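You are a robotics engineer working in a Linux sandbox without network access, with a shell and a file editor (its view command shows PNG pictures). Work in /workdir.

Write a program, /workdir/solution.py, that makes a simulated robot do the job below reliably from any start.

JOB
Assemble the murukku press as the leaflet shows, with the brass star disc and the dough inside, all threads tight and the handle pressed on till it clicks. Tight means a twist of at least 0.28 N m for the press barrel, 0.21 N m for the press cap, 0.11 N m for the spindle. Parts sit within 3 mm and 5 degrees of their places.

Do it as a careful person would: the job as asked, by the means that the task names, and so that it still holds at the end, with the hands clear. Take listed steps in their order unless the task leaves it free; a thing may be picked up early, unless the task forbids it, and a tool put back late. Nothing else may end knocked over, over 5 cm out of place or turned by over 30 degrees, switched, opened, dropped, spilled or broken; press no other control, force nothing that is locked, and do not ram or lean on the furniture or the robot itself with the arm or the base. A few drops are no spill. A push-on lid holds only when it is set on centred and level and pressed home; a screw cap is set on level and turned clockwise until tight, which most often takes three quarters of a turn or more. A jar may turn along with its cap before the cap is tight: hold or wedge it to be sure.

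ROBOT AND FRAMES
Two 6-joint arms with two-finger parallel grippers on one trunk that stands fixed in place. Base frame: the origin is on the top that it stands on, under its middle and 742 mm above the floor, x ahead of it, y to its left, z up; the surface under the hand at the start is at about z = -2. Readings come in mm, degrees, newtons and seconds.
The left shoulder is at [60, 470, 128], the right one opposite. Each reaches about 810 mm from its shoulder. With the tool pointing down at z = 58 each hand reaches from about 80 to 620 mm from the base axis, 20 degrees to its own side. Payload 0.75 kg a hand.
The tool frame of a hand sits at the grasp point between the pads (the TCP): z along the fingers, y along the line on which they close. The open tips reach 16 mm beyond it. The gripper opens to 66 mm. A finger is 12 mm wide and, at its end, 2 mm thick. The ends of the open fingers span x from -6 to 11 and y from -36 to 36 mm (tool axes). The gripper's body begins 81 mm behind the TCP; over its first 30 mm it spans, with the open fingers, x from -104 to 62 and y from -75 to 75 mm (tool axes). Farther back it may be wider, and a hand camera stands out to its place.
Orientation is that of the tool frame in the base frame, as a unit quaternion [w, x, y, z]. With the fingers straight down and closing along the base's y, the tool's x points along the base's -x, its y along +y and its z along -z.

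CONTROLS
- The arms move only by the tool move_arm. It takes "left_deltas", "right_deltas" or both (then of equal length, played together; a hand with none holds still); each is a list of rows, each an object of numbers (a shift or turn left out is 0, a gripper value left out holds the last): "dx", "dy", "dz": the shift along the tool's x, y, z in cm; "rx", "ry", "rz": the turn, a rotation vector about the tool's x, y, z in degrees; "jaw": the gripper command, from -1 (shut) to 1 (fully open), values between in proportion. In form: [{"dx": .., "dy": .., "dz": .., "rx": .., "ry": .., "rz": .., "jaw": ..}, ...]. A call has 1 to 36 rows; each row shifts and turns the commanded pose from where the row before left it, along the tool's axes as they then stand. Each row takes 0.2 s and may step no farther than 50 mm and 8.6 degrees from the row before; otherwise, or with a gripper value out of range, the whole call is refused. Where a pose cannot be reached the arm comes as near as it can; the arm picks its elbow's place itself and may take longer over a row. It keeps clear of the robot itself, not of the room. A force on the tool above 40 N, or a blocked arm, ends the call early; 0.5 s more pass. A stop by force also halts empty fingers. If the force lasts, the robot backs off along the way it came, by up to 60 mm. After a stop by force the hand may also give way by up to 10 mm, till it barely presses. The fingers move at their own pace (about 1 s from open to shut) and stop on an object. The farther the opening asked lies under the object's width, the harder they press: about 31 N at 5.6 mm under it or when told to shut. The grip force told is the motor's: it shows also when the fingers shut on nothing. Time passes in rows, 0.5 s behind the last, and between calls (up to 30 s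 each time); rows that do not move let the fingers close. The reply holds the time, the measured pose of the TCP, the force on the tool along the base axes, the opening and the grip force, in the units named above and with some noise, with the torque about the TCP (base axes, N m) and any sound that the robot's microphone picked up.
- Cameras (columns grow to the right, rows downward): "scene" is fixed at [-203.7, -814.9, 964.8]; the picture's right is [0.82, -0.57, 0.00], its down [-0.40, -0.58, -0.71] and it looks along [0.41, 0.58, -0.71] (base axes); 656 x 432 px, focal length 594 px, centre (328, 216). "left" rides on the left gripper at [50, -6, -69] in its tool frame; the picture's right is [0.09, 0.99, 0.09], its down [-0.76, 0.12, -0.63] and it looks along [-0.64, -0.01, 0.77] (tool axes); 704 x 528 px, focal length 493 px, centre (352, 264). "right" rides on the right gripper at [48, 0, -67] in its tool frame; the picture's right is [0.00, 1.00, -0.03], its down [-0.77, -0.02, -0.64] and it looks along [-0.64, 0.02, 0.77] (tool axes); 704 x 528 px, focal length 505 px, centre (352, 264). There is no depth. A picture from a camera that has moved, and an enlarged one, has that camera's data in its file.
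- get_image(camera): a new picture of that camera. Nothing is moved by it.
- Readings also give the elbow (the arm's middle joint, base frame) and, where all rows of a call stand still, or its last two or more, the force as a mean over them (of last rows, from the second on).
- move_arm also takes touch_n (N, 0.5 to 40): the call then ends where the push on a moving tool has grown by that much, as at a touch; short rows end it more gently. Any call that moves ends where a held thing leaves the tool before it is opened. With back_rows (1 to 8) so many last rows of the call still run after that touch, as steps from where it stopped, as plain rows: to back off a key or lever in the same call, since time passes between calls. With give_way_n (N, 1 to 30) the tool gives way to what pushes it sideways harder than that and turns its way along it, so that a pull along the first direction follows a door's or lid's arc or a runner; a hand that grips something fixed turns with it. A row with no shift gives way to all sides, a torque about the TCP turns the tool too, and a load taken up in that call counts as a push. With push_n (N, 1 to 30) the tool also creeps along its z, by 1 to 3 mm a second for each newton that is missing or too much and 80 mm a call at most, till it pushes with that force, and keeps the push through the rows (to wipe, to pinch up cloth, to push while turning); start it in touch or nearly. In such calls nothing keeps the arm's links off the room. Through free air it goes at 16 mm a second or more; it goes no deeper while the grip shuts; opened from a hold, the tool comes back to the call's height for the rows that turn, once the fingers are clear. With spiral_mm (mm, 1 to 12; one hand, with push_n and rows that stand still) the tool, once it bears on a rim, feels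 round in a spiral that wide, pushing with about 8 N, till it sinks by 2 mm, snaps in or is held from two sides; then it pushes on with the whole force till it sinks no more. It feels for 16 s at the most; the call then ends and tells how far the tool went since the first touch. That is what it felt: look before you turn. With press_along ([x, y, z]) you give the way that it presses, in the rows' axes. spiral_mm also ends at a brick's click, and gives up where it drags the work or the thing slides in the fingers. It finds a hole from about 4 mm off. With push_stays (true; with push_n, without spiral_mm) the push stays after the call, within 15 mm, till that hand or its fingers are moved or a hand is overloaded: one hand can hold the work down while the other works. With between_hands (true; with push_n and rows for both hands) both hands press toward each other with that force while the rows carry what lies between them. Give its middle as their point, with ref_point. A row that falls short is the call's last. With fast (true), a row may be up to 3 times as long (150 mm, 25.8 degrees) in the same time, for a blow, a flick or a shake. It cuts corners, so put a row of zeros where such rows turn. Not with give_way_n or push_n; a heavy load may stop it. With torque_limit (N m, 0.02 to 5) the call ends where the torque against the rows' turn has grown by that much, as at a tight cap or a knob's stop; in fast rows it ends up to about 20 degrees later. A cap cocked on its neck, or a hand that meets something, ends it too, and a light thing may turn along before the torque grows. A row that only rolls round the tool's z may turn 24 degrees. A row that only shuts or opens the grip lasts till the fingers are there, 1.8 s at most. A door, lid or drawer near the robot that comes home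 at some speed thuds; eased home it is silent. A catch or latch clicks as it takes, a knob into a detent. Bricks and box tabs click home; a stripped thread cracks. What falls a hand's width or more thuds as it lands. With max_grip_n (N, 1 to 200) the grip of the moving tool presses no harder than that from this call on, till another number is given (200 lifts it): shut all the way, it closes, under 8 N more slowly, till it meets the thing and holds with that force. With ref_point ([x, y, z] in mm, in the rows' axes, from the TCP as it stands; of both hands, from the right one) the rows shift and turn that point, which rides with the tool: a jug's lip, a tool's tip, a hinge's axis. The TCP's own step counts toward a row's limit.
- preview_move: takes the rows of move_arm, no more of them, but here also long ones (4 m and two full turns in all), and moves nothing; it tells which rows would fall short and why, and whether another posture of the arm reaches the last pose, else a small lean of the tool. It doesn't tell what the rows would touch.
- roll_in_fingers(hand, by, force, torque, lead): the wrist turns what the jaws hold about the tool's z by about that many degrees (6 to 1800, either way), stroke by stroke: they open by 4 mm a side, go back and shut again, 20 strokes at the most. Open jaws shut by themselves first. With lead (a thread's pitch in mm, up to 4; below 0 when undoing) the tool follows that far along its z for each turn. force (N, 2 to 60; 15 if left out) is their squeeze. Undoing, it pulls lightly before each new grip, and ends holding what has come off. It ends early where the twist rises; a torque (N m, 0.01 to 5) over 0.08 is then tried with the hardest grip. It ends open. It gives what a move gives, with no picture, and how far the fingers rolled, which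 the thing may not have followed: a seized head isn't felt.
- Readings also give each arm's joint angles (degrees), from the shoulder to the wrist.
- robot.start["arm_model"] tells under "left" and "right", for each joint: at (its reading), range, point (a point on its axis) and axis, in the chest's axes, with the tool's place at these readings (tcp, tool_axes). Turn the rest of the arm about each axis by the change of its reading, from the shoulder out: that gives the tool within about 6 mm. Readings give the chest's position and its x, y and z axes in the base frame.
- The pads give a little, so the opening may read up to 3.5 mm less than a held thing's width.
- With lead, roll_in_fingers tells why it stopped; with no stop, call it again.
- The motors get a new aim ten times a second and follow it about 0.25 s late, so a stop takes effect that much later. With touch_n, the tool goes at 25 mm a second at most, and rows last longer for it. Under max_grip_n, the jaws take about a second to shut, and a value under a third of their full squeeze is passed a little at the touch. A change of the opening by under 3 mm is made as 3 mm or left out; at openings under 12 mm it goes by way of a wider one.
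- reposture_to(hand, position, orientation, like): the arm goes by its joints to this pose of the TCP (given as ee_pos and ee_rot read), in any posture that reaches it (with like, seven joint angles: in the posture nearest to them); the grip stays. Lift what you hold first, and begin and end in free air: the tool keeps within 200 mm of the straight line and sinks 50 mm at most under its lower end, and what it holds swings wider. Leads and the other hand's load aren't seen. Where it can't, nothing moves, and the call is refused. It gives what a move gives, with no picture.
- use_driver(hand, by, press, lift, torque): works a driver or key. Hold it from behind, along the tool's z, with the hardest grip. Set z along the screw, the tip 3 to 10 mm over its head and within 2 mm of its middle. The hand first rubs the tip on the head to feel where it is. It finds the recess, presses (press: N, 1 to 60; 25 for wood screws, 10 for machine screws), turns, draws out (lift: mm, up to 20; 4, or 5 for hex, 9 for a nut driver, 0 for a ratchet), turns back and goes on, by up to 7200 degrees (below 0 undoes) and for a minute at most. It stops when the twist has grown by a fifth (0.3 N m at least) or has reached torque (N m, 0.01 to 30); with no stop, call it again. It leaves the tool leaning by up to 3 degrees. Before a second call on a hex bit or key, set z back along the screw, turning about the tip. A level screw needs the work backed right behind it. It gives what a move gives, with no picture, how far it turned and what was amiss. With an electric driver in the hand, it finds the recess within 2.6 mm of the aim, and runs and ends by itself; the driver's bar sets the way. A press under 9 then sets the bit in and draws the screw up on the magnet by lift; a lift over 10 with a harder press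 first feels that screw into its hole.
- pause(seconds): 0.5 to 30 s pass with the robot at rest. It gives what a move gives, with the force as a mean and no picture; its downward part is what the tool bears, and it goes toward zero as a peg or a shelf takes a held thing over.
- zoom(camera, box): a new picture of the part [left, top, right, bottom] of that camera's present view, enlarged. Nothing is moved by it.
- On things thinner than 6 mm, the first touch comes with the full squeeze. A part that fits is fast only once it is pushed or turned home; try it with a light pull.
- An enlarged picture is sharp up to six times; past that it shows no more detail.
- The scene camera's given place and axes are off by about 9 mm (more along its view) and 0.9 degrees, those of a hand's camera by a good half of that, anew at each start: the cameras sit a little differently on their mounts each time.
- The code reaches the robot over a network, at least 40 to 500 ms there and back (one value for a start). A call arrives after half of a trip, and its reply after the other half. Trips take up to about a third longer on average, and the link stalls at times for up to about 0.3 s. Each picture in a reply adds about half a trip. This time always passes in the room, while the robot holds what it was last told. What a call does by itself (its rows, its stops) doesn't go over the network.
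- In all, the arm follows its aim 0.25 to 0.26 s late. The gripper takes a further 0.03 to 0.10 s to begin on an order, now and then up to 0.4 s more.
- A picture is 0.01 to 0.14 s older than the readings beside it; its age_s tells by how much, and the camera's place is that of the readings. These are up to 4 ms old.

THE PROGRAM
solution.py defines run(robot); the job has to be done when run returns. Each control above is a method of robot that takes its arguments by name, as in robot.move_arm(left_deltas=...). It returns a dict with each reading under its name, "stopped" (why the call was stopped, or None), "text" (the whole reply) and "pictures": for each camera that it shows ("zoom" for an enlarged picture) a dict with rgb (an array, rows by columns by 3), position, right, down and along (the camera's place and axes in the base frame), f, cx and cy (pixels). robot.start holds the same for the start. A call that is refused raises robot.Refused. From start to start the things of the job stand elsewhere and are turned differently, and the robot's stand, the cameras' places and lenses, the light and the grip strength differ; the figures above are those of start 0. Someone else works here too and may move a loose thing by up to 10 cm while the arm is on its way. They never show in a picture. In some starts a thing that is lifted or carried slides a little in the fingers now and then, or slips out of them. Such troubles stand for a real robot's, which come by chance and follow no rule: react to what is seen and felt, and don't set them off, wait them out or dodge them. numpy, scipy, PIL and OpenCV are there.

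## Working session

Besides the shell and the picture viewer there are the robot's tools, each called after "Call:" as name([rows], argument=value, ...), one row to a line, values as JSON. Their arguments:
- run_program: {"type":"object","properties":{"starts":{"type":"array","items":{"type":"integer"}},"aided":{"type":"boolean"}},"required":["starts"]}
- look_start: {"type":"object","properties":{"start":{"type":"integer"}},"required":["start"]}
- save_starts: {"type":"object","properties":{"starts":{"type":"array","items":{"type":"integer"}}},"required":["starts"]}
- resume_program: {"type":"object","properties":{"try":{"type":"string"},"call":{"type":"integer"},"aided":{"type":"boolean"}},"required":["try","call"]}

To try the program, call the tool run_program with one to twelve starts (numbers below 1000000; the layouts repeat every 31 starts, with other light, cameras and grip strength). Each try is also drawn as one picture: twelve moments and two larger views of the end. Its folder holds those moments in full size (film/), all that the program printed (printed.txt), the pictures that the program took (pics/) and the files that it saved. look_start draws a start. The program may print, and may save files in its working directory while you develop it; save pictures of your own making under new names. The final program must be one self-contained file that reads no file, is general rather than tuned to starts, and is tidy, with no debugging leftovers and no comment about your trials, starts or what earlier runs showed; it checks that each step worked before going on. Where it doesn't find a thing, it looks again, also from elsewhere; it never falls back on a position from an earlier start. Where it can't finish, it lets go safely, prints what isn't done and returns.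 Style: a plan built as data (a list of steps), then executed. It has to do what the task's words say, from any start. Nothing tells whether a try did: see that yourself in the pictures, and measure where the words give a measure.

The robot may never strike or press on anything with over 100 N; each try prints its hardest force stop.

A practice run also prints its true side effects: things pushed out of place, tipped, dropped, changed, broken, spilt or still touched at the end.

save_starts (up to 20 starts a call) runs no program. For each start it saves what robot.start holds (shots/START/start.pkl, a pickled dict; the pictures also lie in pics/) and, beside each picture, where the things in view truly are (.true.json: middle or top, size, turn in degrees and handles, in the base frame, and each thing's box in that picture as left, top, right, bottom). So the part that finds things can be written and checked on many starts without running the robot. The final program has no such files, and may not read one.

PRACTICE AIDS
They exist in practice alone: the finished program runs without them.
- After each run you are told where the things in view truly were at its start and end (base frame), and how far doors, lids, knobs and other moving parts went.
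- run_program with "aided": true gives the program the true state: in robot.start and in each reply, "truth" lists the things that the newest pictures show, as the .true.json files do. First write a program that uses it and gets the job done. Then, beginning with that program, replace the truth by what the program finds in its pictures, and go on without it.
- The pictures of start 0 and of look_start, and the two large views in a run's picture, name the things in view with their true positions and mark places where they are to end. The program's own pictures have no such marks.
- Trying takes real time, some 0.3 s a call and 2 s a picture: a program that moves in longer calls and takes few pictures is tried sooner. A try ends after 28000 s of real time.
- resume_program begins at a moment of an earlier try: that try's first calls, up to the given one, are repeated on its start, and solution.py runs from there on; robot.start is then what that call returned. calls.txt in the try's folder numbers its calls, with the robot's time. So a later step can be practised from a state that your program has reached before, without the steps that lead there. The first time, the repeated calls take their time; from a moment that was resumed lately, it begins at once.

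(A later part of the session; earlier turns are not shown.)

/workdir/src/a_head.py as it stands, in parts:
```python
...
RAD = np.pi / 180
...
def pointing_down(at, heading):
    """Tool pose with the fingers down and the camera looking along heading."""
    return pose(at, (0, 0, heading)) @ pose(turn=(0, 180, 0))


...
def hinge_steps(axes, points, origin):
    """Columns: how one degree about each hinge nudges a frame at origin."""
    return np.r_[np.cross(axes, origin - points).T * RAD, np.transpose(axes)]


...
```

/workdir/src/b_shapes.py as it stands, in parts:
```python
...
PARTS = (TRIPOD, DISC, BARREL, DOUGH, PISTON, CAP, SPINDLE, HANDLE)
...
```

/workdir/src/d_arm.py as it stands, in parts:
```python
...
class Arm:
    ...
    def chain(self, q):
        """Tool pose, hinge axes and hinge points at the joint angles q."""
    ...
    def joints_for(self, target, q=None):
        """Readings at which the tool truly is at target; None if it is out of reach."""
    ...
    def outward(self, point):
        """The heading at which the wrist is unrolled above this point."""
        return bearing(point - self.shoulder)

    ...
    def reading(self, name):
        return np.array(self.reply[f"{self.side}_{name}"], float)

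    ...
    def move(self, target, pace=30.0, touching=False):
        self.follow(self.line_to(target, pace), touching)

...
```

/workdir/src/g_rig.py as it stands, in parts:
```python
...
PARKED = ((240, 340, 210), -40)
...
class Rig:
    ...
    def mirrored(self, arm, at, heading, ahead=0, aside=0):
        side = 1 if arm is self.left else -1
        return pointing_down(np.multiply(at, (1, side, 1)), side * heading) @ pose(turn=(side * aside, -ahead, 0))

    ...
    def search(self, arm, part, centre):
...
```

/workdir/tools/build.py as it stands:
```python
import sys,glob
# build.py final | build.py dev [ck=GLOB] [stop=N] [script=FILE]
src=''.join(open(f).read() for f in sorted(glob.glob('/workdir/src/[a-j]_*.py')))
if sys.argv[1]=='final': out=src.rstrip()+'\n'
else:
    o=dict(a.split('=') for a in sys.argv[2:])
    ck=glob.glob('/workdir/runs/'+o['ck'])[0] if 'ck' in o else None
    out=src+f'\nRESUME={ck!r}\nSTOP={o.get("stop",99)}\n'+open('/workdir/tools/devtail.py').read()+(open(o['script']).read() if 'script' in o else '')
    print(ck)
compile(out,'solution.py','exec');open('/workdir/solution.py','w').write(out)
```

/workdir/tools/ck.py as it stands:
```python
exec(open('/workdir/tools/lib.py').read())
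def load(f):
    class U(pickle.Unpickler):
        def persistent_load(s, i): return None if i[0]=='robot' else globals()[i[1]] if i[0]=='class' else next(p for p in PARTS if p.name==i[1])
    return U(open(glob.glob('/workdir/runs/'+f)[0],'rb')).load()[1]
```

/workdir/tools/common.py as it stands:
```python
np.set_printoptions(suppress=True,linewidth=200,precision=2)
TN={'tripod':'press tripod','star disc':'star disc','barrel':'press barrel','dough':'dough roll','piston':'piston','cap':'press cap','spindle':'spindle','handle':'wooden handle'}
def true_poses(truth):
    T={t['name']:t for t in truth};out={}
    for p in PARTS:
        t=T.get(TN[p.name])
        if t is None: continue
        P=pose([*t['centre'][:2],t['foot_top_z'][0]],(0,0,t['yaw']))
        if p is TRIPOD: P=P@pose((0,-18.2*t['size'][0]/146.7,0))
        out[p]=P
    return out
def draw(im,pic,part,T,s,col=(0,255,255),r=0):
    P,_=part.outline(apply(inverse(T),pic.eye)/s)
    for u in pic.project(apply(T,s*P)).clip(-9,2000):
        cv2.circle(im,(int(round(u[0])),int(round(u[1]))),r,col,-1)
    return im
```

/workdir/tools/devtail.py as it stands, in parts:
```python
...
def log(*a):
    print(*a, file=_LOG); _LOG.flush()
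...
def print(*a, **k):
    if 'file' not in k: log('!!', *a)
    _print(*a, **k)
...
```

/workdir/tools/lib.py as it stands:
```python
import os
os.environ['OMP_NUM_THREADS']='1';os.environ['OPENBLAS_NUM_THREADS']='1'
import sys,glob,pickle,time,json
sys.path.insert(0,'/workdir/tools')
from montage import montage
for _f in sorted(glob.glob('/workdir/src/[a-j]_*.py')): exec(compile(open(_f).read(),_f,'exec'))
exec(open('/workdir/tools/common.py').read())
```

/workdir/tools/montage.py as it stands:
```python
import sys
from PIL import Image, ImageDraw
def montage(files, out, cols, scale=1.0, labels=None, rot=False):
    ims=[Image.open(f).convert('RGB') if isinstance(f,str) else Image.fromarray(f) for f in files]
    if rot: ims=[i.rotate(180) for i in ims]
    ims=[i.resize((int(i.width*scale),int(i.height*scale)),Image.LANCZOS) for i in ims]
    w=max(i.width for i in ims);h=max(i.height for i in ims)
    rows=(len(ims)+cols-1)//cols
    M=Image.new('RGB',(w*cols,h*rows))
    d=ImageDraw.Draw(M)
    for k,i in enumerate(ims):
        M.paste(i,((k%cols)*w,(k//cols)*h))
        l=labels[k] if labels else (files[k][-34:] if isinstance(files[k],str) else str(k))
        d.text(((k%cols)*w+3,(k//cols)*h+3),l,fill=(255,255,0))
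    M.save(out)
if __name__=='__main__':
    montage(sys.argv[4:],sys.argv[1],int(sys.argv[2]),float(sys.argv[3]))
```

Call:
run_program(starts=[2,0,20,4], aided=true)

```text
start 2: the program ran to its end; ended at 178 s after 82 calls; force stops 0; side effects: the hand isn't clear of press tripod; picture: runs/027_start2/film.png
truly, at the start (base frame, mm): press tripod middle [351.0, -43.0, 29.0], turned -161.0 degrees; star disc middle [242.0, 211.0, 5.0], turned 101.0 degrees; dough roll middle [367.0, 288.0, 24.0], turned 29.0 degrees; piston middle [285.0, -291.0, 7.0], turned 103.0 degrees; press barrel middle [366.0, 183.0, 37.0], turned -47.0 degrees; press cap middle [419.0, -227.0, 9.0], turned 124.0 degrees; spindle middle [458.0, -344.0, 44.0], turned -40.0 degrees; wooden handle middle [320.0, -383.0, 4.0], turned -164.0 degrees; disc tray middle [315.0, 259.0, -2.0], turned -93.0 degrees; noodle disc middle [243.0, 313.0, 5.0], turned -93.0 degrees; murukku press leaflet middle [604.0, 23.0, 124.0], turned -84.0 degrees; spindle tray middle [373.0, -309.0, 8.0], turned -76.0 degrees
truly, at the end (base frame, mm): press tripod middle [198.0, -36.0, 29.0], turned -115.0 degrees; star disc middle [182.0, -28.0, 58.0], turned 133.0 degrees; piston middle [285.0, -291.0, 7.0], turned 103.0 degrees; press cap middle [419.0, -227.0, 9.0], turned 124.0 degrees; spindle middle [458.0, -344.0, 44.0], turned -40.0 degrees; wooden handle middle [320.0, -383.0, 4.0], turned -164.0 degrees; spindle tray middle [373.0, -309.0, 8.0], turned -76.0 degrees; disc tray middle [315.0, 259.0, -2.0], turned -93.0 degrees; napkin middle [359.0, -570.0, 14.0], its own corners [[359.0, -552.0, -8.0], [357.0, -671.0, 0.0], [395.0, -684.0, -8.0], [426.0,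 -448.0, -8.0]], 30% lying open; murukku press leaflet middle [604.0, 23.0, 124.0], turned -84.0 degrees
lay the star disc into the ring: the star disc does not sit right
ut(proxy, rig, *step); rig.done = number + 1
  File "solution.py", line 1595, in carry_out
    action(rig, *arguments)
    ~~~~~~^^^^^^^^^^^^^^^^^
  File "solution.py", line 1474, in set_on
    raise Failure(f"the {part.name} does not sit right")
<run_path>.Failure: the star disc does not sit right

start 0: the program ran to its end; ended at 102 s after 38 calls; force stops 0; side effects: none; picture: runs/027_start0/film.png
truly, at the start (base frame, mm): press tripod middle [327.0, -34.0, 33.0], turned -82.0 degrees; star disc middle [309.0, 179.0, 12.0], turned -117.0 degrees; dough roll middle [423.0, 260.0, 29.0], turned 95.0 degrees; piston middle [220.0, -301.0, 13.0], turned 76.0 degrees; press barrel middle [435.0, 182.0, 41.0], turned 63.0 degrees; press cap middle [393.0, -322.0, 14.0], turned 6.0 degrees; spindle middle [354.0, -408.0, 47.0], turned 29.0 degrees; wooden handle middle [257.0, -385.0, 10.0], turned 164.0 degrees; disc tray middle [380.0, 222.0, 4.0], turned -97.0 degrees; noodle disc middle [316.0, 280.0, 12.0], turned -97.0 degrees; spindle tray middle [303.0, -367.0, 13.0], turned -97.0 degrees; murukku press leaflet middle [626.0, -109.0, 130.0], turned -94.0 degrees
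truly, at the end (base frame, mm): press tripod middle [291.0, -38.0, 33.0], turned -76.0 degrees; dough roll middle [423.0, 260.0, 29.0], turned 95.0 degrees; piston middle [220.0, -301.0, 13.0], turned 76.0 degrees; press barrel middle [435.0, 182.0, 41.0], turned 63.0 degrees; press cap middle [393.0, -322.0, 14.0], turned 6.0 degrees; spindle middle [354.0, -408.0, 47.0], turned 29.0 degrees; wooden handle middle [257.0, -385.0, 10.0], turned 164.0 degrees; disc tray middle [380.0, 222.0, 4.0], turned -97.0 degrees; spindle tray middle [303.0, -367.0, 13.0], turned -97.0 degrees; murukku press leaflet middle [626.0, -109.0, 130.0], turned -94.0 degrees
stand the tripod within reach: stopped in row 8 (right hand): the held thing left the tool; the commanded pose is now the measured one
ne 755, in command
    self.send(rows[first:first + 36])
    ~~~~~~~~~^^^^^^^^^^^^^^^^^^^^^^^^
  File "solution.py", line 742, in send
    raise Stopped(self.reply["stopped"])
<run_path>.Stopped: stopped in row 8 (right hand): the held thing left the tool; the commanded pose is now the measured one

start 20: the program ran to its end; ended at 126 s after 52 calls; force stops 0; side effects: press tripod is still touched; picture: runs/027_start20/film.png
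truly, at the start (base frame, mm): press tripod middle [369.0, -39.0, 40.0], turned -173.0 degrees; star disc middle [201.0, 182.0, 12.0], turned 109.0 degrees; dough roll middle [348.0, 267.0, 33.0], turned 6.0 degrees; piston middle [210.0, -281.0, 15.0], turned -173.0 degrees; press barrel middle [345.0, 200.0, 48.0], turned -9.0 degrees; press cap middle [371.0, -246.0, 17.0], turned -65.0 degrees; spindle middle [389.0, -355.0, 55.0], turned 156.0 degrees; wooden handle middle [253.0, -386.0, 12.0], turned 179.0 degrees; disc tray middle [268.0, 235.0, 4.0], turned -84.0 degrees; murukku press leaflet middle [560.0, -100.0, 131.0], turned -87.0 degrees; spindle tray middle [300.0, -310.0, 16.0], turned -81.0 degrees; noodle disc middle [189.0, 274.0, 12.0], turned -84.0 degrees
truly, at the end (base frame, mm): press tripod middle [312.0, 39.0, 40.0], turned -174.0 degrees; star disc middle [201.0, 182.0, 12.0], turned 109.0 degrees; dough roll middle [348.0, 267.0, 33.0], turned 6.0 degrees; piston middle [210.0, -281.0, 15.0], turned -173.0 degrees; press barrel middle [345.0, 200.0, 48.0], turned -9.0 degrees; press cap middle [371.0, -246.0, 17.0], turned -65.0 degrees; spindle middle [389.0, -355.0, 55.0], turned 156.0 degrees; wooden handle middle [253.0, -386.0, 12.0], turned 179.0 degrees; noodle disc middle [189.0, 274.0, 12.0], turned -84.0 degrees; disc tray middle [268.0, 235.0, 4.0], turned -84.0 degrees; murukku press leaflet middle [560.0, -100.0, 131.0], turned -87.0 degrees; spindle tray middle [300.0, -310.0, 16.0], turned -81.0 degrees
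stand the tripod within reach: the right hand cannot reach [282.  37. 187.]
   ~~~~~~~~~~~^^^^^^^^
  File "solution.py", line 1249, in travel
    arm.follow(path[1:])
    ~~~~~~~~~~^^^^^^^^^^
  File "solution.py", line 769, in follow
    raise Failure(f"the {self.side} hand cannot reach {np.round(T[:3, 3])}")
<run_path>.Failure: the right hand cannot reach [282.  37. 187.]

start 4: the program ran to its end; ended at 118 s after 43 calls; force stops 1, the hardest at 40 N; side effects: press tripod is still touched; picture: runs/027_start4/film.png
truly, at the start (base frame, mm): press tripod middle [414.0, 16.0, 39.0], turned 159.0 degrees; star disc middle [295.0, 317.0, 10.0], turned -117.0 degrees; dough roll middle [438.0, 355.0, 32.0], turned -128.0 degrees; piston middle [220.0, -182.0, 15.0], turned -51.0 degrees; press barrel middle [425.0, 256.0, 47.0], turned -96.0 degrees; press cap middle [406.0, -185.0, 16.0], turned -42.0 degrees; spindle middle [368.0, -309.0, 54.0], turned -69.0 degrees; wooden handle middle [255.0, -295.0, 11.0], turned 153.0 degrees; spindle tray middle [321.0, -241.0, 16.0], turned -96.0 degrees; disc tray middle [379.0, 348.0, 3.0], turned -107.0 degrees; noodle disc middle [328.0, 418.0, 10.0], turned -107.0 degrees; murukku press leaflet middle [633.0, 139.0, 130.0], turned -94.0 degrees
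truly, at the end (base frame, mm): press tripod middle [393.0, 17.0, 40.0], turned 158.0 degrees; star disc middle [295.0, 317.0, 10.0], turned -117.0 degrees; dough roll middle [438.0, 355.0, 32.0], turned -128.0 degrees; piston middle [220.0, -182.0, 15.0], turned -51.0 degrees; press barrel middle [425.0, 256.0, 47.0], turned -96.0 degrees; press cap middle [406.0, -185.0, 16.0], turned -42.0 degrees; spindle middle [368.0, -309.0, 54.0], turned -69.0 degrees; wooden handle middle [255.0, -295.0, 11.0], turned 153.0 degrees; murukku press leaflet middle [633.0, 139.0, 130.0], turned -94.0 degrees; spindle tray middle [321.0, -241.0, 16.0], turned -96.0 degrees; napkin middle [294.0, -513.0, 20.0], its own corners [[296.0, -494.0, -2.0], [276.0, -612.0, 6.0], [311.0, -630.0, -2.0], [378.0, -402.0, -2.0]], 30% lying open; disc tray middle [379.0, 348.0, 3.0], turned -107.0 degrees; noodle disc middle [328.0, 418.0, 10.0], turned -107.0 degrees
stand the tripod within reach: stopped in row 6 (left hand): the force on the tool passed its limit at 40 N (the readings are from after the stop); the commanded pose is now the measured one

    ~~~~~~~~~^^^^^^^^^^^^^^^^^^^^^^^^
  File "solution.py", line 742, in send
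    raise Stopped(self.reply["stopped"])
<run_path>.Stopped: stopped in row 6 (left hand): the force on the tool passed its limit at 40 N (the readings are from after the stop); the commanded pose is now the measured one
```

```bash
cd /workdir && cat > tools/show.sh <<'E'
#!/bin/bash
# show.sh RUN_startN FROMSTEP [calls] : log from a step on
f=$(ls -d /workdir/runs/$1)/log.txt
sed -n "/^===== ${2:-0} /,/^===== ${TO:-99} /p" $f | grep -v "^   #.*\(get_image\|zoom\)" | grep -v "^  File\|^    [a-z~^]\|^     \|^Traceback" | { if [ -z "$3" ]; then grep -v "^   #.*[^']$" ; else cat; fi; } | sed "s/move_a {'\(left\|right\)_deltas': /mv /; s/ sag \[.*//; s/ slack \[[^]]*\]//; s/array//; s/  */ /g; s/\[ /[/g; s/ 0\./ ./g; s/-0\./-./g" | cut -c1-${W:-200}
E
tools/show.sh 027_start2 1; echo; for s in 0 20 4; do echo "#### $s"; tools/show.sh 027_start$s 1 c; done
```

```text
===== 1 stand the tripod within reach
 seen tripod:0.95/0.8 | cost 98.6 s .984 table -7.5 new [] .4s
 settled 0 calls, miss [0.6 .5 .01 .06 -.18 .16]
 settled 3 calls, miss [0.53 .44 .25 -.08 .18 -.15]
 DIP 1.6 [0.03 -.33 -.43]
 seen tripod:0.91/0.8 | cost 98.3 s .984 table -7.5 new [] .5s
 INSPECT tripod proud .39 tilt .1 [186. -25.93 -7.08] moved [2. -5.93] vs truth (([4.33, 2.4 , 1.92]), 0)
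== checkpoint s1 47 real 130 s
===== 2 lay the star disc into the ring
 seen star disc:0.98/1.0 | cost 101.7 s .984 table -8.0 new [] .3s
 settled 1 calls, miss [-1.11 .6 .29 .09 .06 .39]
 settled 6 calls, miss [0.26 -.5 .53 -.05 .08 .1 ]
 LOAD star disc foot [3.18 .01 16.54] lean [0.77 -.07] moved [0.28 .43 -.37] q .86 .86 1 vs truth (([2.9 , 2.54, 1. ]), 0)
 seen tripod:0.89/0.7 | cost 102.0 s .984 table -8.0 new [] .4s
 settled 12 calls, miss [0.21 -.62 2.75 .13 .03 .06]
 LOAD star disc foot [2.98 .04 16.38] lean [-.27 -.28] moved [-.2 .02 -.16] q .6 .99 2 vs truth (([4.03, 2.44, 2.42]), 1)
 DIP 2.9 [-.57 1.57 -2.31]
 seen star disc:0.90/0.8 | cost 104.0 s .984 table -8.0 new [] .5s
 INSPECT star disc proud 3.25 tilt 1.1 [185.44 -24.15 59.51] moved [-.31 1.57] vs truth (([3.44, 3.82, 3.51]), 0)
!! lay the star disc into the ring: the star disc does not sit right
<run_path>.Failure: the star disc does not sit right

!! ut(proxy, rig, *step); rig.done = number + 1
<run_path>.Failure: the star disc does not sit right


#### 0
===== 1 stand the tripod within reach
 #30 t87 mv 2, 'max_grip_n': 200.0} p[303.1, -124.7, 162.3] F[9.2, 10.6, -.1] M[-.18, -.01, .02] o23.5 g0.0 
 #31 t90 mv 12} p[283.7, -59.0, 108.6] F[-8.5, -17.6, -2.8] M[0.08, .08, .0] o23.5 g0.0 
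 seen tripod:0.91/0.6 star disc:0.94/0.9 | cost 152.4 s .924 table -1.4 new [] .5s
 #33 t94 mv 9} p[278.0, -39.0, 97.9] F[-8.5, -18.5, -3.9] M[0.43, -.13, .03] o23.5 g0.0 
 #34 t95 mv 2} p[278.0, -36.5, 98.9] F[-7.4, -15.5, -1.7] M[0.17, .02, .0] o23.5 g0.0 
 settled 1 calls, miss [-1.32 .24 1.01 -.1 -.06 .16]
 #35 t96 mv 6} p[278.1, -37.7, 76.0] F[3.0, 4.5, 6.0] M[-.37, .3, -.01] o23.5 g0.1 
 #36 t98 mv 2} p[279.7, -37.2, 75.2] F[-9.4, -17.1, -2.4] M[0.07, -.12, .01] o23.5 g0.0 
 settled 1 calls, miss [0.31 -.33 -1.01 -.03 .1 .23]
 #37 t99 mv 2, 'max_grip_n': 200.0} p[279.6, -37.1, 75.3] F[-7.9, -15.8, .4] M[0.05, .08, .01] o6.9 g30.8 
 #38 t102 mv 11} p[201.8, -25.0, 105.2] F[3.0, 8.6, 2.5] M[-.43, .16, .02] o0.0 g21.1 STOP:stopped in row 8 (right hand): the held thing left the tool; the commanded pose is now the measured one ['sto
!! stand the tripod within reach: stopped in row 8 (right hand): the held thing left the tool; the commanded pose is now the measured one
<run_path>.Stopped: stopped in row 8 (right hand): the held thing left the tool; the commanded pose is now the measured one

!! ne 755, in command
<run_path>.Stopped: stopped in row 8 (right hand): the held thing left the tool; the commanded pose is now the measured one

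#### 20
===== 1 stand the tripod within reach
 #30 t85 mv 2, 'max_grip_n': 200.0} p[297.5, -121.7, 167.6] F[11.8, 13.0, 3.0] M[-.26, .32, .09] o24.3 g0.1 
 #31 t88 mv 13} p[334.3, -33.8, 123.1] F[-7.9, -13.1, -1.8] M[-.03, -.04, .0] o24.3 g0.0 
 seen | cost 174.2 s 1.073 table -1.8 new [] .7s
 #33 t93 mv 18} p[301.1, -106.5, 164.3] F[3.2, 5.9, -5.2] M[0.26, -.34, .05] o24.3 g0.1 
 seen | cost 174.2 s 1.073 table -1.8 new [] .1s
 #35 t97 mv 15} p[430.3, -104.7, 172.3] F[-17.6, -15.5, -8.6] M[0.21, -.35, -.09] o24.3 g0.1 
 seen | cost 174.2 s 1.073 table -1.8 new [] .7s
 #37 t104 mv 25} p[257.1, 11.1, 171.1] F[-1.2, -3.3, 1.2] M[-.18, .16, .06] o24.3 g0.1 
 seen tripod:0.92/0.7 | cost 174.0 s 1.073 table -1.8 new ['tripod'] .9s
 #39 t111 mv 28} p[274.9, 45.7, 123.9] F[-8.3, -19.4, -4.4] M[0.33, -.09, -.05] o24.3 g0.0 
 seen tripod:0.90/0.8 star disc:0.98/0.9 | cost 176.1 s 1.073 table -1.9 new [] .5s
 #41 t114 mv 9} p[276.1, 44.7, 110.5] F[10.0, 22.0, 4.6] M[-.35, .23, -.02] o24.3 g0.1 
 settled 0 calls, miss [0.17 -.58 .02 -.41 .09 .07]
 #42 t116 mv 5} p[275.5, 44.2, 88.5] F[11.9, 27.6, 2.9] M[-.42, .07, -.04] o24.3 g0.0 
 #43 t117 mv 2} p[275.9, 45.5, 89.3] F[1.6, 4.7, -2.6] M[-.35, .09, .04] o24.3 g0.0 
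 #44 t118 mv 2} p[275.8, 44.8, 88.6] F[10.5, 27.6, 1.5] M[-.4, .1, .02] o24.3 g0.1 
 #45 t119 mv 2} p[275.9, 44.7, 88.6] F[5.1, 13.9, -3.6] M[0.17, -.21, .01] o24.3 g0.1 
 #46 t120 mv 2} p[275.1, 43.9, 88.7] F[0.1, .0, -7.8] M[0.28, -.27, -.04] o24.3 g0.0 
 #47 t121 mv 2} p[276.3, 46.8, 93.6] F[7.7, 17.8, -.3] M[-.34, .06, .02] o24.3 g0.3 
 #48 t122 mv 2} p[275.5, 44.6, 90.5] F[2.3, 6.1, -4.2] M[0.3, -.25, -.01] o24.3 g0.1 
 #49 t123 mv 2} p[275.7, 44.6, 91.7] F[5.5, 11.9, -1.9] M[-.35, .2, -.04] o24.3 g0.0 
 #50 t124 mv 2} p[276.1, 46.2, 91.5] F[0.0, -.9, .4] M[-.18, .06, .0] o24.3 g0.0 
 #51 t125 mv 2} p[275.4, 45.8, 91.3] F[-1.5, -2.1, .5] M[0.33, -.26, -.01] o24.3 g0.1 
 settled 9 calls, miss [-.37 .61 .54 .15 -.03 -.23]
 #52 t126 mv 2, 'max_grip_n': 200.0} p[275.4, 45.4, 91.4] F[-3.8, -9.1, -.5] M[0.44, -.16, .03] o7.2 g33.5 
!! stand the tripod within reach: the right hand cannot reach [282. 37. 187.]
<run_path>.Failure: the right hand cannot reach [282. 37. 187.]

!! ~~~~~~~~~~~^^^^^^^^
<run_path>.Failure: the right hand cannot reach [282. 37. 187.]

#### 4
===== 1 stand the tripod within reach
 #30 t93 mv 18} p[239.5, -347.3, 209.2] F[6.3, 6.0, -1.0] M[0.29, -.21, .04] o66.0 g0.1 
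 #31 t95 mv 2, 'max_grip_n': 200.0} p[240.9, 332.9, 211.1] F[8.0, -6.2, 2.1] M[-.29, -.32, -.02] o24.8 g0.2 
 #32 t101 mv 25} p[405.4, 53.9, 120.8] F[-18.0, 22.2, -7.2] M[-.31, -.35, .0] o24.8 g0.0 
 seen tripod:0.92/0.7 | cost 101.7 s 1.066 table -1.0 new [] .4s
 #34 t105 mv 9} p[435.6, 59.8, 110.8] F[-22.0, 23.3, -7.0] M[-.29, -.38, .03] o24.8 g0.0 
 settled 0 calls, miss [1.08 -.89 .01 .11 .12 .24]
 #35 t107 mv 6} p[434.7, 60.1, 85.9] F[18.5, -19.0, 6.0] M[0.23, .16, .04] o24.8 g0.0 
 #36 t108 mv 2} p[434.8, 60.1, 86.0] F[11.6, -12.3, -.3] M[-.23, -.23, .05] o24.8 g0.2 
 #37 t109 mv 2} p[434.6, 60.9, 86.1] F[5.9, -7.6, -3.0] M[-.3, -.38, .06] o24.8 g0.5 
 #38 t111 mv 2} p[434.5, 60.9, 86.1] F[8.5, -7.6, -2.2] M[-.32, -.26, -.05] o24.8 g0.1 
 #39 t112 mv 2} p[434.1, 61.4, 86.2] F[23.0, -24.9, 3.3] M[0.29, .34, .02] o24.8 g0.1 
 #40 t113 mv 2} p[433.4, 61.2, 85.8] F[1.6, -2.0, -6.4] M[0.13, -.03, .03] o24.8 g0.0 
 #41 t114 mv 2} p[434.8, 60.2, 89.0] F[3.5, -3.3, -6.8] M[-.16, -.04, .0] o24.8 g0.0 
 settled 6 calls, miss [0.34 -.58 .82 -.1 .14 .17]
 #42 t116 mv 2, 'max_grip_n': 200.0} p[435.0, 60.4, 89.1] F[-1.0, .7, -.4] M[-.32, -.22, -.08] o7.8 g33.3 
 #43 t118 mv 17} p[413.6, 59.7, 90.0] F[-21.6, 23.2, -11.2] M[-.37, -.24, -.05] o7.8 g33.1 STOP:stopped in row 6 (left hand): the force on the tool passed its limit at 40 N (the readings are from afte
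!! stand the tripod within reach: stopped in row 6 (left hand): the force on the tool passed its limit at 40 N (the readings are from after the stop); the commanded pose is now the measured one
<run_path>.Stopped: stopped in row 6 (left hand): the force on the tool passed its limit at 40 N (the readings are from after the stop); the commanded pose is now the measured one

!! 
<run_path>.Stopped: stopped in row 6 (left hand): the force on the tool passed its limit at 40 N (the readings are from after the stop); the commanded pose is now the measured one
```

```bash
cd /workdir && cat > tmp/t.py <<'E'
import json,glob,pickle,numpy as np
np.set_printoptions(suppress=True,precision=1,linewidth=200)
R=[]
for f in glob.glob('runs/0*/moves.jsonl'):
    for l in open(f):
        j=json.loads(l)
        if j['grip']<2: R.append((j['q'][2],np.linalg.norm(j['F']),int(f.split('start')[1].split('/')[0])))
for st in(2,11):
    for o in pickle.load(open(f'runs/005_start{st}/log.pkl','rb')):
        for h in('left','right'):
            if h+'_joint angles' in o: R.append((o[h+'_joint angles'][3],np.linalg.norm(o[h+'_contact_force']),st))
R=np.array(R)
for a in range(0,110,5):
    m=(R[:,0]>=a)&(R[:,0]<a+5)
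    if m.any(): print(a,m.sum(),np.percentile(R[m,1],[50,90,100]),R[m][R[m,1].argmax(),2])
exec(open('tools/ck.py').read())
rig=load('027_start4/ck*s0*');a=rig.left;a.errors*=0
for p in([435,60,89],[435,60,110],[405,54,121],[283.7,59,108.6],[275.5,-44,88],[176,20,310],[176,20,280],[176,20,250],[184,20,285],[176,-20,240],[176,-20,180]):
    q=a.joints_for(pointing_down(p,a.outward(np.array(p))));T,ax,hi=a.chain(q);J=hinge_steps(ax,hi,T[:3,3]);J[:3]/=RAD*1000
    print(p,q,np.linalg.norm(np.linalg.solve(J.T,[0,4,-1.8,0,0.16,0])[:3]),np.linalg.svd(J)[1][-1])
E
python tmp/t.py; grep -h "#43" runs/027_start4/log.txt | cut -c150-700
```

```text
30 1 [33.1 33.1 33.1] 2.0
35 5 [34.1 34.3 34.4] 11.0
40 63 [25.3 34.5 36.4] 4.0
45 58 [25.1 32.3 34.3] 4.0
50 38 [19.4 28.1 31.4] 2.0
55 44 [21.3 28.2 29.8] 2.0
60 57 [17.6 24.1 26.7] 4.0
65 18 [18.7 21.9 24.2] 11.0
70 123 [ 9.1 19.9 24.1] 11.0
75 82 [12.6 19.7 21.2] 4.0
80 11 [17.8 20.6 21.9] 11.0
85 183 [ 6.4 15.3 21.5] 11.0
90 64 [ 9.  16.8 19.5] 11.0
95 36 [ 7.9 17.3 19. ] 11.0
100 59 [ 8.2 14.2 17.2] 11.0
105 300 [14.  15.4 17.2] 11.0
: the force on the tool passed its limit at 40 N (the readings are from after the stop); the commanded pose is now the measured one ['stops so far: 1, the hardest at 40 N', 'stopped in row 6 (left hand): the force on the tool passed its limit at 40 N (the readings are from after the stop); the commanded pose is now the measured one']Traceback (most recent call last):
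  File "/workdir/tmp/t.py", line 17, in <module>
    rig=load('027_start4/ck*s0*');a=rig.left;a.errors*=0
  File "<string>", line 5, in load
  File "<string>", line 4, in persistent_load
StopIteration
```

```bash
cd /workdir && cat > tools/ck.py <<'E'
exec(open('/workdir/tools/lib.py').read())
def load(f):
    f=glob.glob('/workdir/runs/'+f)[0]
    def im(g): return cv2.imread(g if os.path.exists(g) and g.startswith('/workdir/runs') else os.path.join(os.path.dirname(f),os.path.basename(g)),-1)
    class U(pickle.Unpickler):
        def persistent_load(s, i): return None if i[0]=='robot' else im(i[1]) if i[0]=='image' else globals()[i[1]] if i[0]=='class' else next(p for p in PARTS if p.name==i[1])
    return U(open(f,'rb')).load()[1]
E
python tmp/t.py | tail -11; python - <<'E'
import pickle
for st in(2,11):
  for o in pickle.load(open(f'/workdir/runs/005_start{st}/log.pkl','rb')):
    for h in('left','right'):
        if h+'_joint angles' in o and o[h+'_joint angles'][3]<40: print(o[h+'_ee_pos'],o[h+'_joint angles'],o[h+'_contact_force'],o['stopped'])
E
grep -h "p\[1[89].*, \(2[89]\|3\)[0-9.]*\] F" runs/02[1-6]*/log.txt | cut -c1-120 | head -20
```

```text
[435, 60, 89] [47.55 45.51 45.83 -0.   88.71 -0.04] 43.35814959494834 0.07179519337771431
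[435, 60, 110] [47.55 45.6  41.65 -0.   92.8  -0.04] 49.01261798435873 0.0634177936530597
[405, 54, 121] [50.33 40.61 48.66 -0.   90.77 -0.04] 40.26548370273945 0.07749059614630806
[283.7, 59, 108.6] [61.44 23.94 79.49 -0.   76.62 -0.04] 23.928141331800845 0.1347816546751666
[275.5, -44, 88] [67.25 46.08 44.96 -0.   89.01 -0.04] 44.41990198466443 0.07004666533781442
[176, 20, 310] [ 75.55  32.5   25.1   -0.   122.44  -0.04] 105.78286580989767 0.0294523397590621
[176, 20, 280] [ 75.55  25.96  42.92  -0.   111.17  -0.04] 47.13961903891904 0.0663696562481167
[176, 20, 250] [ 75.55  23.19  53.43  -0.   103.43  -0.04] 36.03417837067865 0.08728378225916254
[184, 20, 285] [ 74.6   27.39  39.5   -0.   113.16  -0.04] 52.58935385666171 0.05941084544789658
[176, -20, 240] [ 76.68  34.96  35.56  -0.   109.52  -0.04] 60.83146448364949 0.05118750263004183
[176, -20, 180] [76.68 30.74 54.6  -0.   94.7  -0.04] 35.143074561707365 0.08931295448115902
[299.3, 55.2, 242.4] [55.6, 36.8, 0.0, 33.0, 12.2, 118.9, 82.2] [-16.4, 24.9, -14.3] None
[310.4, 58.1, 253.0] [54.3, 32.8, 0.0, 37.6, 11.7, 113.5, 79.8] [-17.8, 24.7, -16.0] None
   #667 t925 move_a {'right_deltas': 6} p[191.4, -41.1, 284.4] F[-5.7, -18.8, -11.5] M[0.3, -0.07, 0.02] o49.6 g0.0  ['s
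   #668 t926 repost {'hand': 'right'} p[191.4, -41.1, 284.5] F[0.5, -1.7, -0.2] M[0.19, -0.06, 0.02] o49.6 g0.1  ['stops
   #669 t927 move_a {'right_deltas': 2} p[191.5, -40.3, 281.7] F[3.9, 12.9, 10.1] M[-0.33, 0.14, 0.05] o65.8 g0.0  ['sto
   #671 t930 move_a {'right_deltas': 2} p[191.5, -40.3, 281.7] F[2.7, 10.0, 7.0] M[-0.12, 0.02, 0.05] o0.0 g20.7  ['stop
   #684 t949 move_a {'right_deltas': 9} p[192.4, -38.9, 294.5] F[-5.9, -22.2, -15.6] M[0.33, -0.07, 0.04] o0.0 g0.0  ['s
```

```bash
cd /workdir && cat > dev/p1.py <<'E'
def script(rig):
    rig.left.move(rig.mirrored(rig.left,*PARKED));a=rig.right
    P=lambda z:pointing_down((176,-20,z),75)
    a.move(P(220));out=[]
    def go(T,pace):
        try: a.move(T,pace);st=''
        except Stopped as e: st='STOP'+re.search(r'at (\d+) N',str(e))[1]
        out.append('%.0f:%.0f%s'%(a.q[2],np.linalg.norm(a.reading('contact_force')),st))
    for z in(250,270,285,298,308,314,319,314,308,298,285,270,250,220): go(P(z),2)
    out.append('|')
    for pace in(3,6,12):
        for z in(310,250): go(P(z),pace)
    print(' '.join(out),a.lag[1:3])
E
python tools/build.py dev script=dev/p1.py
```

```text
None
```

Call:
run_program(starts=[4,11], aided=true)

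```text
start 4: the program ran to its end; ended at 23 s after 7 calls; force stops 0; side effects: none; picture: runs/028_start4/film.png
truly, at the start (base frame, mm): press tripod middle [414.0, 16.0, 39.0], turned 159.0 degrees; star disc middle [295.0, 317.0, 10.0], turned -117.0 degrees; dough roll middle [438.0, 355.0, 32.0], turned -128.0 degrees; piston middle [220.0, -182.0, 15.0], turned -51.0 degrees; press barrel middle [425.0, 256.0, 47.0], turned -96.0 degrees; press cap middle [406.0, -185.0, 16.0], turned -42.0 degrees; spindle middle [368.0, -309.0, 54.0], turned -69.0 degrees; wooden handle middle [255.0, -295.0, 11.0], turned 153.0 degrees; spindle tray middle [321.0, -241.0, 16.0], turned -96.0 degrees; disc tray middle [379.0, 348.0, 3.0], turned -107.0 degrees; noodle disc middle [328.0, 418.0, 10.0], turned -107.0 degrees; murukku press leaflet middle [633.0, 139.0, 130.0], turned -94.0 degrees
truly, at the end (base frame, mm): press tripod middle [414.0, 16.0, 39.0], turned 159.0 degrees; star disc middle [295.0, 317.0, 10.0], turned -117.0 degrees; dough roll middle [438.0, 355.0, 32.0], turned -128.0 degrees; press barrel middle [425.0, 256.0, 47.0], turned -96.0 degrees; press cap middle [406.0, -185.0, 16.0], turned -42.0 degrees; spindle middle [368.0, -309.0, 54.0], turned -69.0 degrees; wooden handle middle [255.0, -295.0, 11.0], turned 153.0 degrees; noodle disc middle [328.0, 418.0, 10.0], turned -107.0 degrees; disc tray middle [379.0, 348.0, 3.0], turned -107.0 degrees; spindle tray middle [321.0, -241.0, 16.0], turned -96.0 degrees
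797, in move
    self.follow(self.line_to(target, pace), touching)
                ~~~~~~~~~~~~^^^^^^^^^^^^^^
  File "solution.py", line 789, in line_to
    raise Failure(f"the {self.side} hand cannot reach {np.round(target[:3, 3])}")
<run_path>.Failure: the right hand cannot reach [176. -20. 314.]

start 11: the program ran to its end; ended at 21 s after 7 calls; force stops 0; side effects: none; picture: runs/028_start11/film.png
truly, at the start (base frame, mm): press tripod middle [350.0, -57.0, 35.0], turned 19.0 degrees; star disc middle [300.0, 204.0, 6.0], turned -98.0 degrees; dough roll middle [421.0, 277.0, 28.0], turned -72.0 degrees; piston middle [271.0, -246.0, 11.0], turned 24.0 degrees; press barrel middle [431.0, 201.0, 43.0], turned -139.0 degrees; press cap middle [404.0, -296.0, 12.0], turned -122.0 degrees; spindle middle [402.0, -374.0, 51.0], turned 129.0 degrees; wooden handle middle [274.0, -373.0, 7.0], turned -24.0 degrees; disc tray middle [376.0, 244.0, -1.0], turned -101.0 degrees; noodle disc middle [319.0, 305.0, 6.0], turned -101.0 degrees; spindle tray middle [323.0, -319.0, 12.0], turned -102.0 degrees; murukku press leaflet middle [620.0, 16.0, 126.0], turned -98.0 degrees
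truly, at the end (base frame, mm): press tripod middle [350.0, -57.0, 35.0], turned 19.0 degrees; star disc middle [300.0, 204.0, 6.0], turned -98.0 degrees; dough roll middle [421.0, 277.0, 28.0], turned -72.0 degrees; piston middle [271.0, -246.0, 11.0], turned 24.0 degrees; press barrel middle [431.0, 201.0, 43.0], turned -139.0 degrees; wooden handle middle [274.0, -373.0, 7.0], turned -24.0 degrees; noodle disc middle [319.0, 305.0, 6.0], turned -101.0 degrees; disc tray middle [376.0, 244.0, -1.0], turned -101.0 degrees
797, in move
    self.follow(self.line_to(target, pace), touching)
                ~~~~~~~~~~~~^^^^^^^^^^^^^^
  File "solution.py", line 789, in line_to
    raise Failure(f"the {self.side} hand cannot reach {np.round(target[:3, 3])}")
<run_path>.Failure: the right hand cannot reach [176. -20. 314.]
```

```bash
cd /workdir && sed -i 's/308,314,319,314,308,/306,311,306,/' dev/p1.py && python tools/build.py dev script=dev/p1.py
```

```text
None
```

Call:
run_program(starts=[4], aided=true)

```text
start 4: the program ran to its end; ended at 65 s after 20 calls; force stops 0; side effects: none; picture: runs/029_start4/film.png
truly, at the start (base frame, mm): press tripod middle [414.0, 16.0, 39.0], turned 159.0 degrees; star disc middle [295.0, 317.0, 10.0], turned -117.0 degrees; dough roll middle [438.0, 355.0, 32.0], turned -128.0 degrees; piston middle [220.0, -182.0, 15.0], turned -51.0 degrees; press barrel middle [425.0, 256.0, 47.0], turned -96.0 degrees; press cap middle [406.0, -185.0, 16.0], turned -42.0 degrees; spindle middle [368.0, -309.0, 54.0], turned -69.0 degrees; wooden handle middle [255.0, -295.0, 11.0], turned 153.0 degrees; spindle tray middle [321.0, -241.0, 16.0], turned -96.0 degrees; disc tray middle [379.0, 348.0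, 3.0], turned -107.0 degrees; noodle disc middle [328.0, 418.0, 10.0], turned -107.0 degrees; murukku press leaflet middle [633.0, 139.0, 130.0], turned -94.0 degrees
truly, at the end (base frame, mm): press tripod middle [414.0, 16.0, 39.0], turned 159.0 degrees; star disc middle [295.0, 317.0, 10.0], turned -117.0 degrees; dough roll middle [438.0, 355.0, 32.0], turned -128.0 degrees; piston middle [220.0, -182.0, 15.0], turned -51.0 degrees; press barrel middle [425.0, 256.0, 47.0], turned -96.0 degrees; press cap middle [406.0, -185.0, 16.0], turned -42.0 degrees; spindle middle [368.0, -309.0, 54.0], turned -69.0 degrees; wooden handle middle [255.0, -295.0, 11.0], turned 153.0 degrees; noodle disc middle [328.0, 418.0, 10.0], turned -107.0 degrees; disc tray middle [379.0, 348.0, 3.0], turned -107.0 degrees; spindle tray middle [321.0, -241.0, 16.0], turned -96.0 degrees
53:23 47:18 40:27 34:29 28:27 24:11 29:33 33:32 41:31 48:28 53:27 62:17 | 24:25 53:27 26:27 54:27 25:25 53:27 [1.27 0.53]
```

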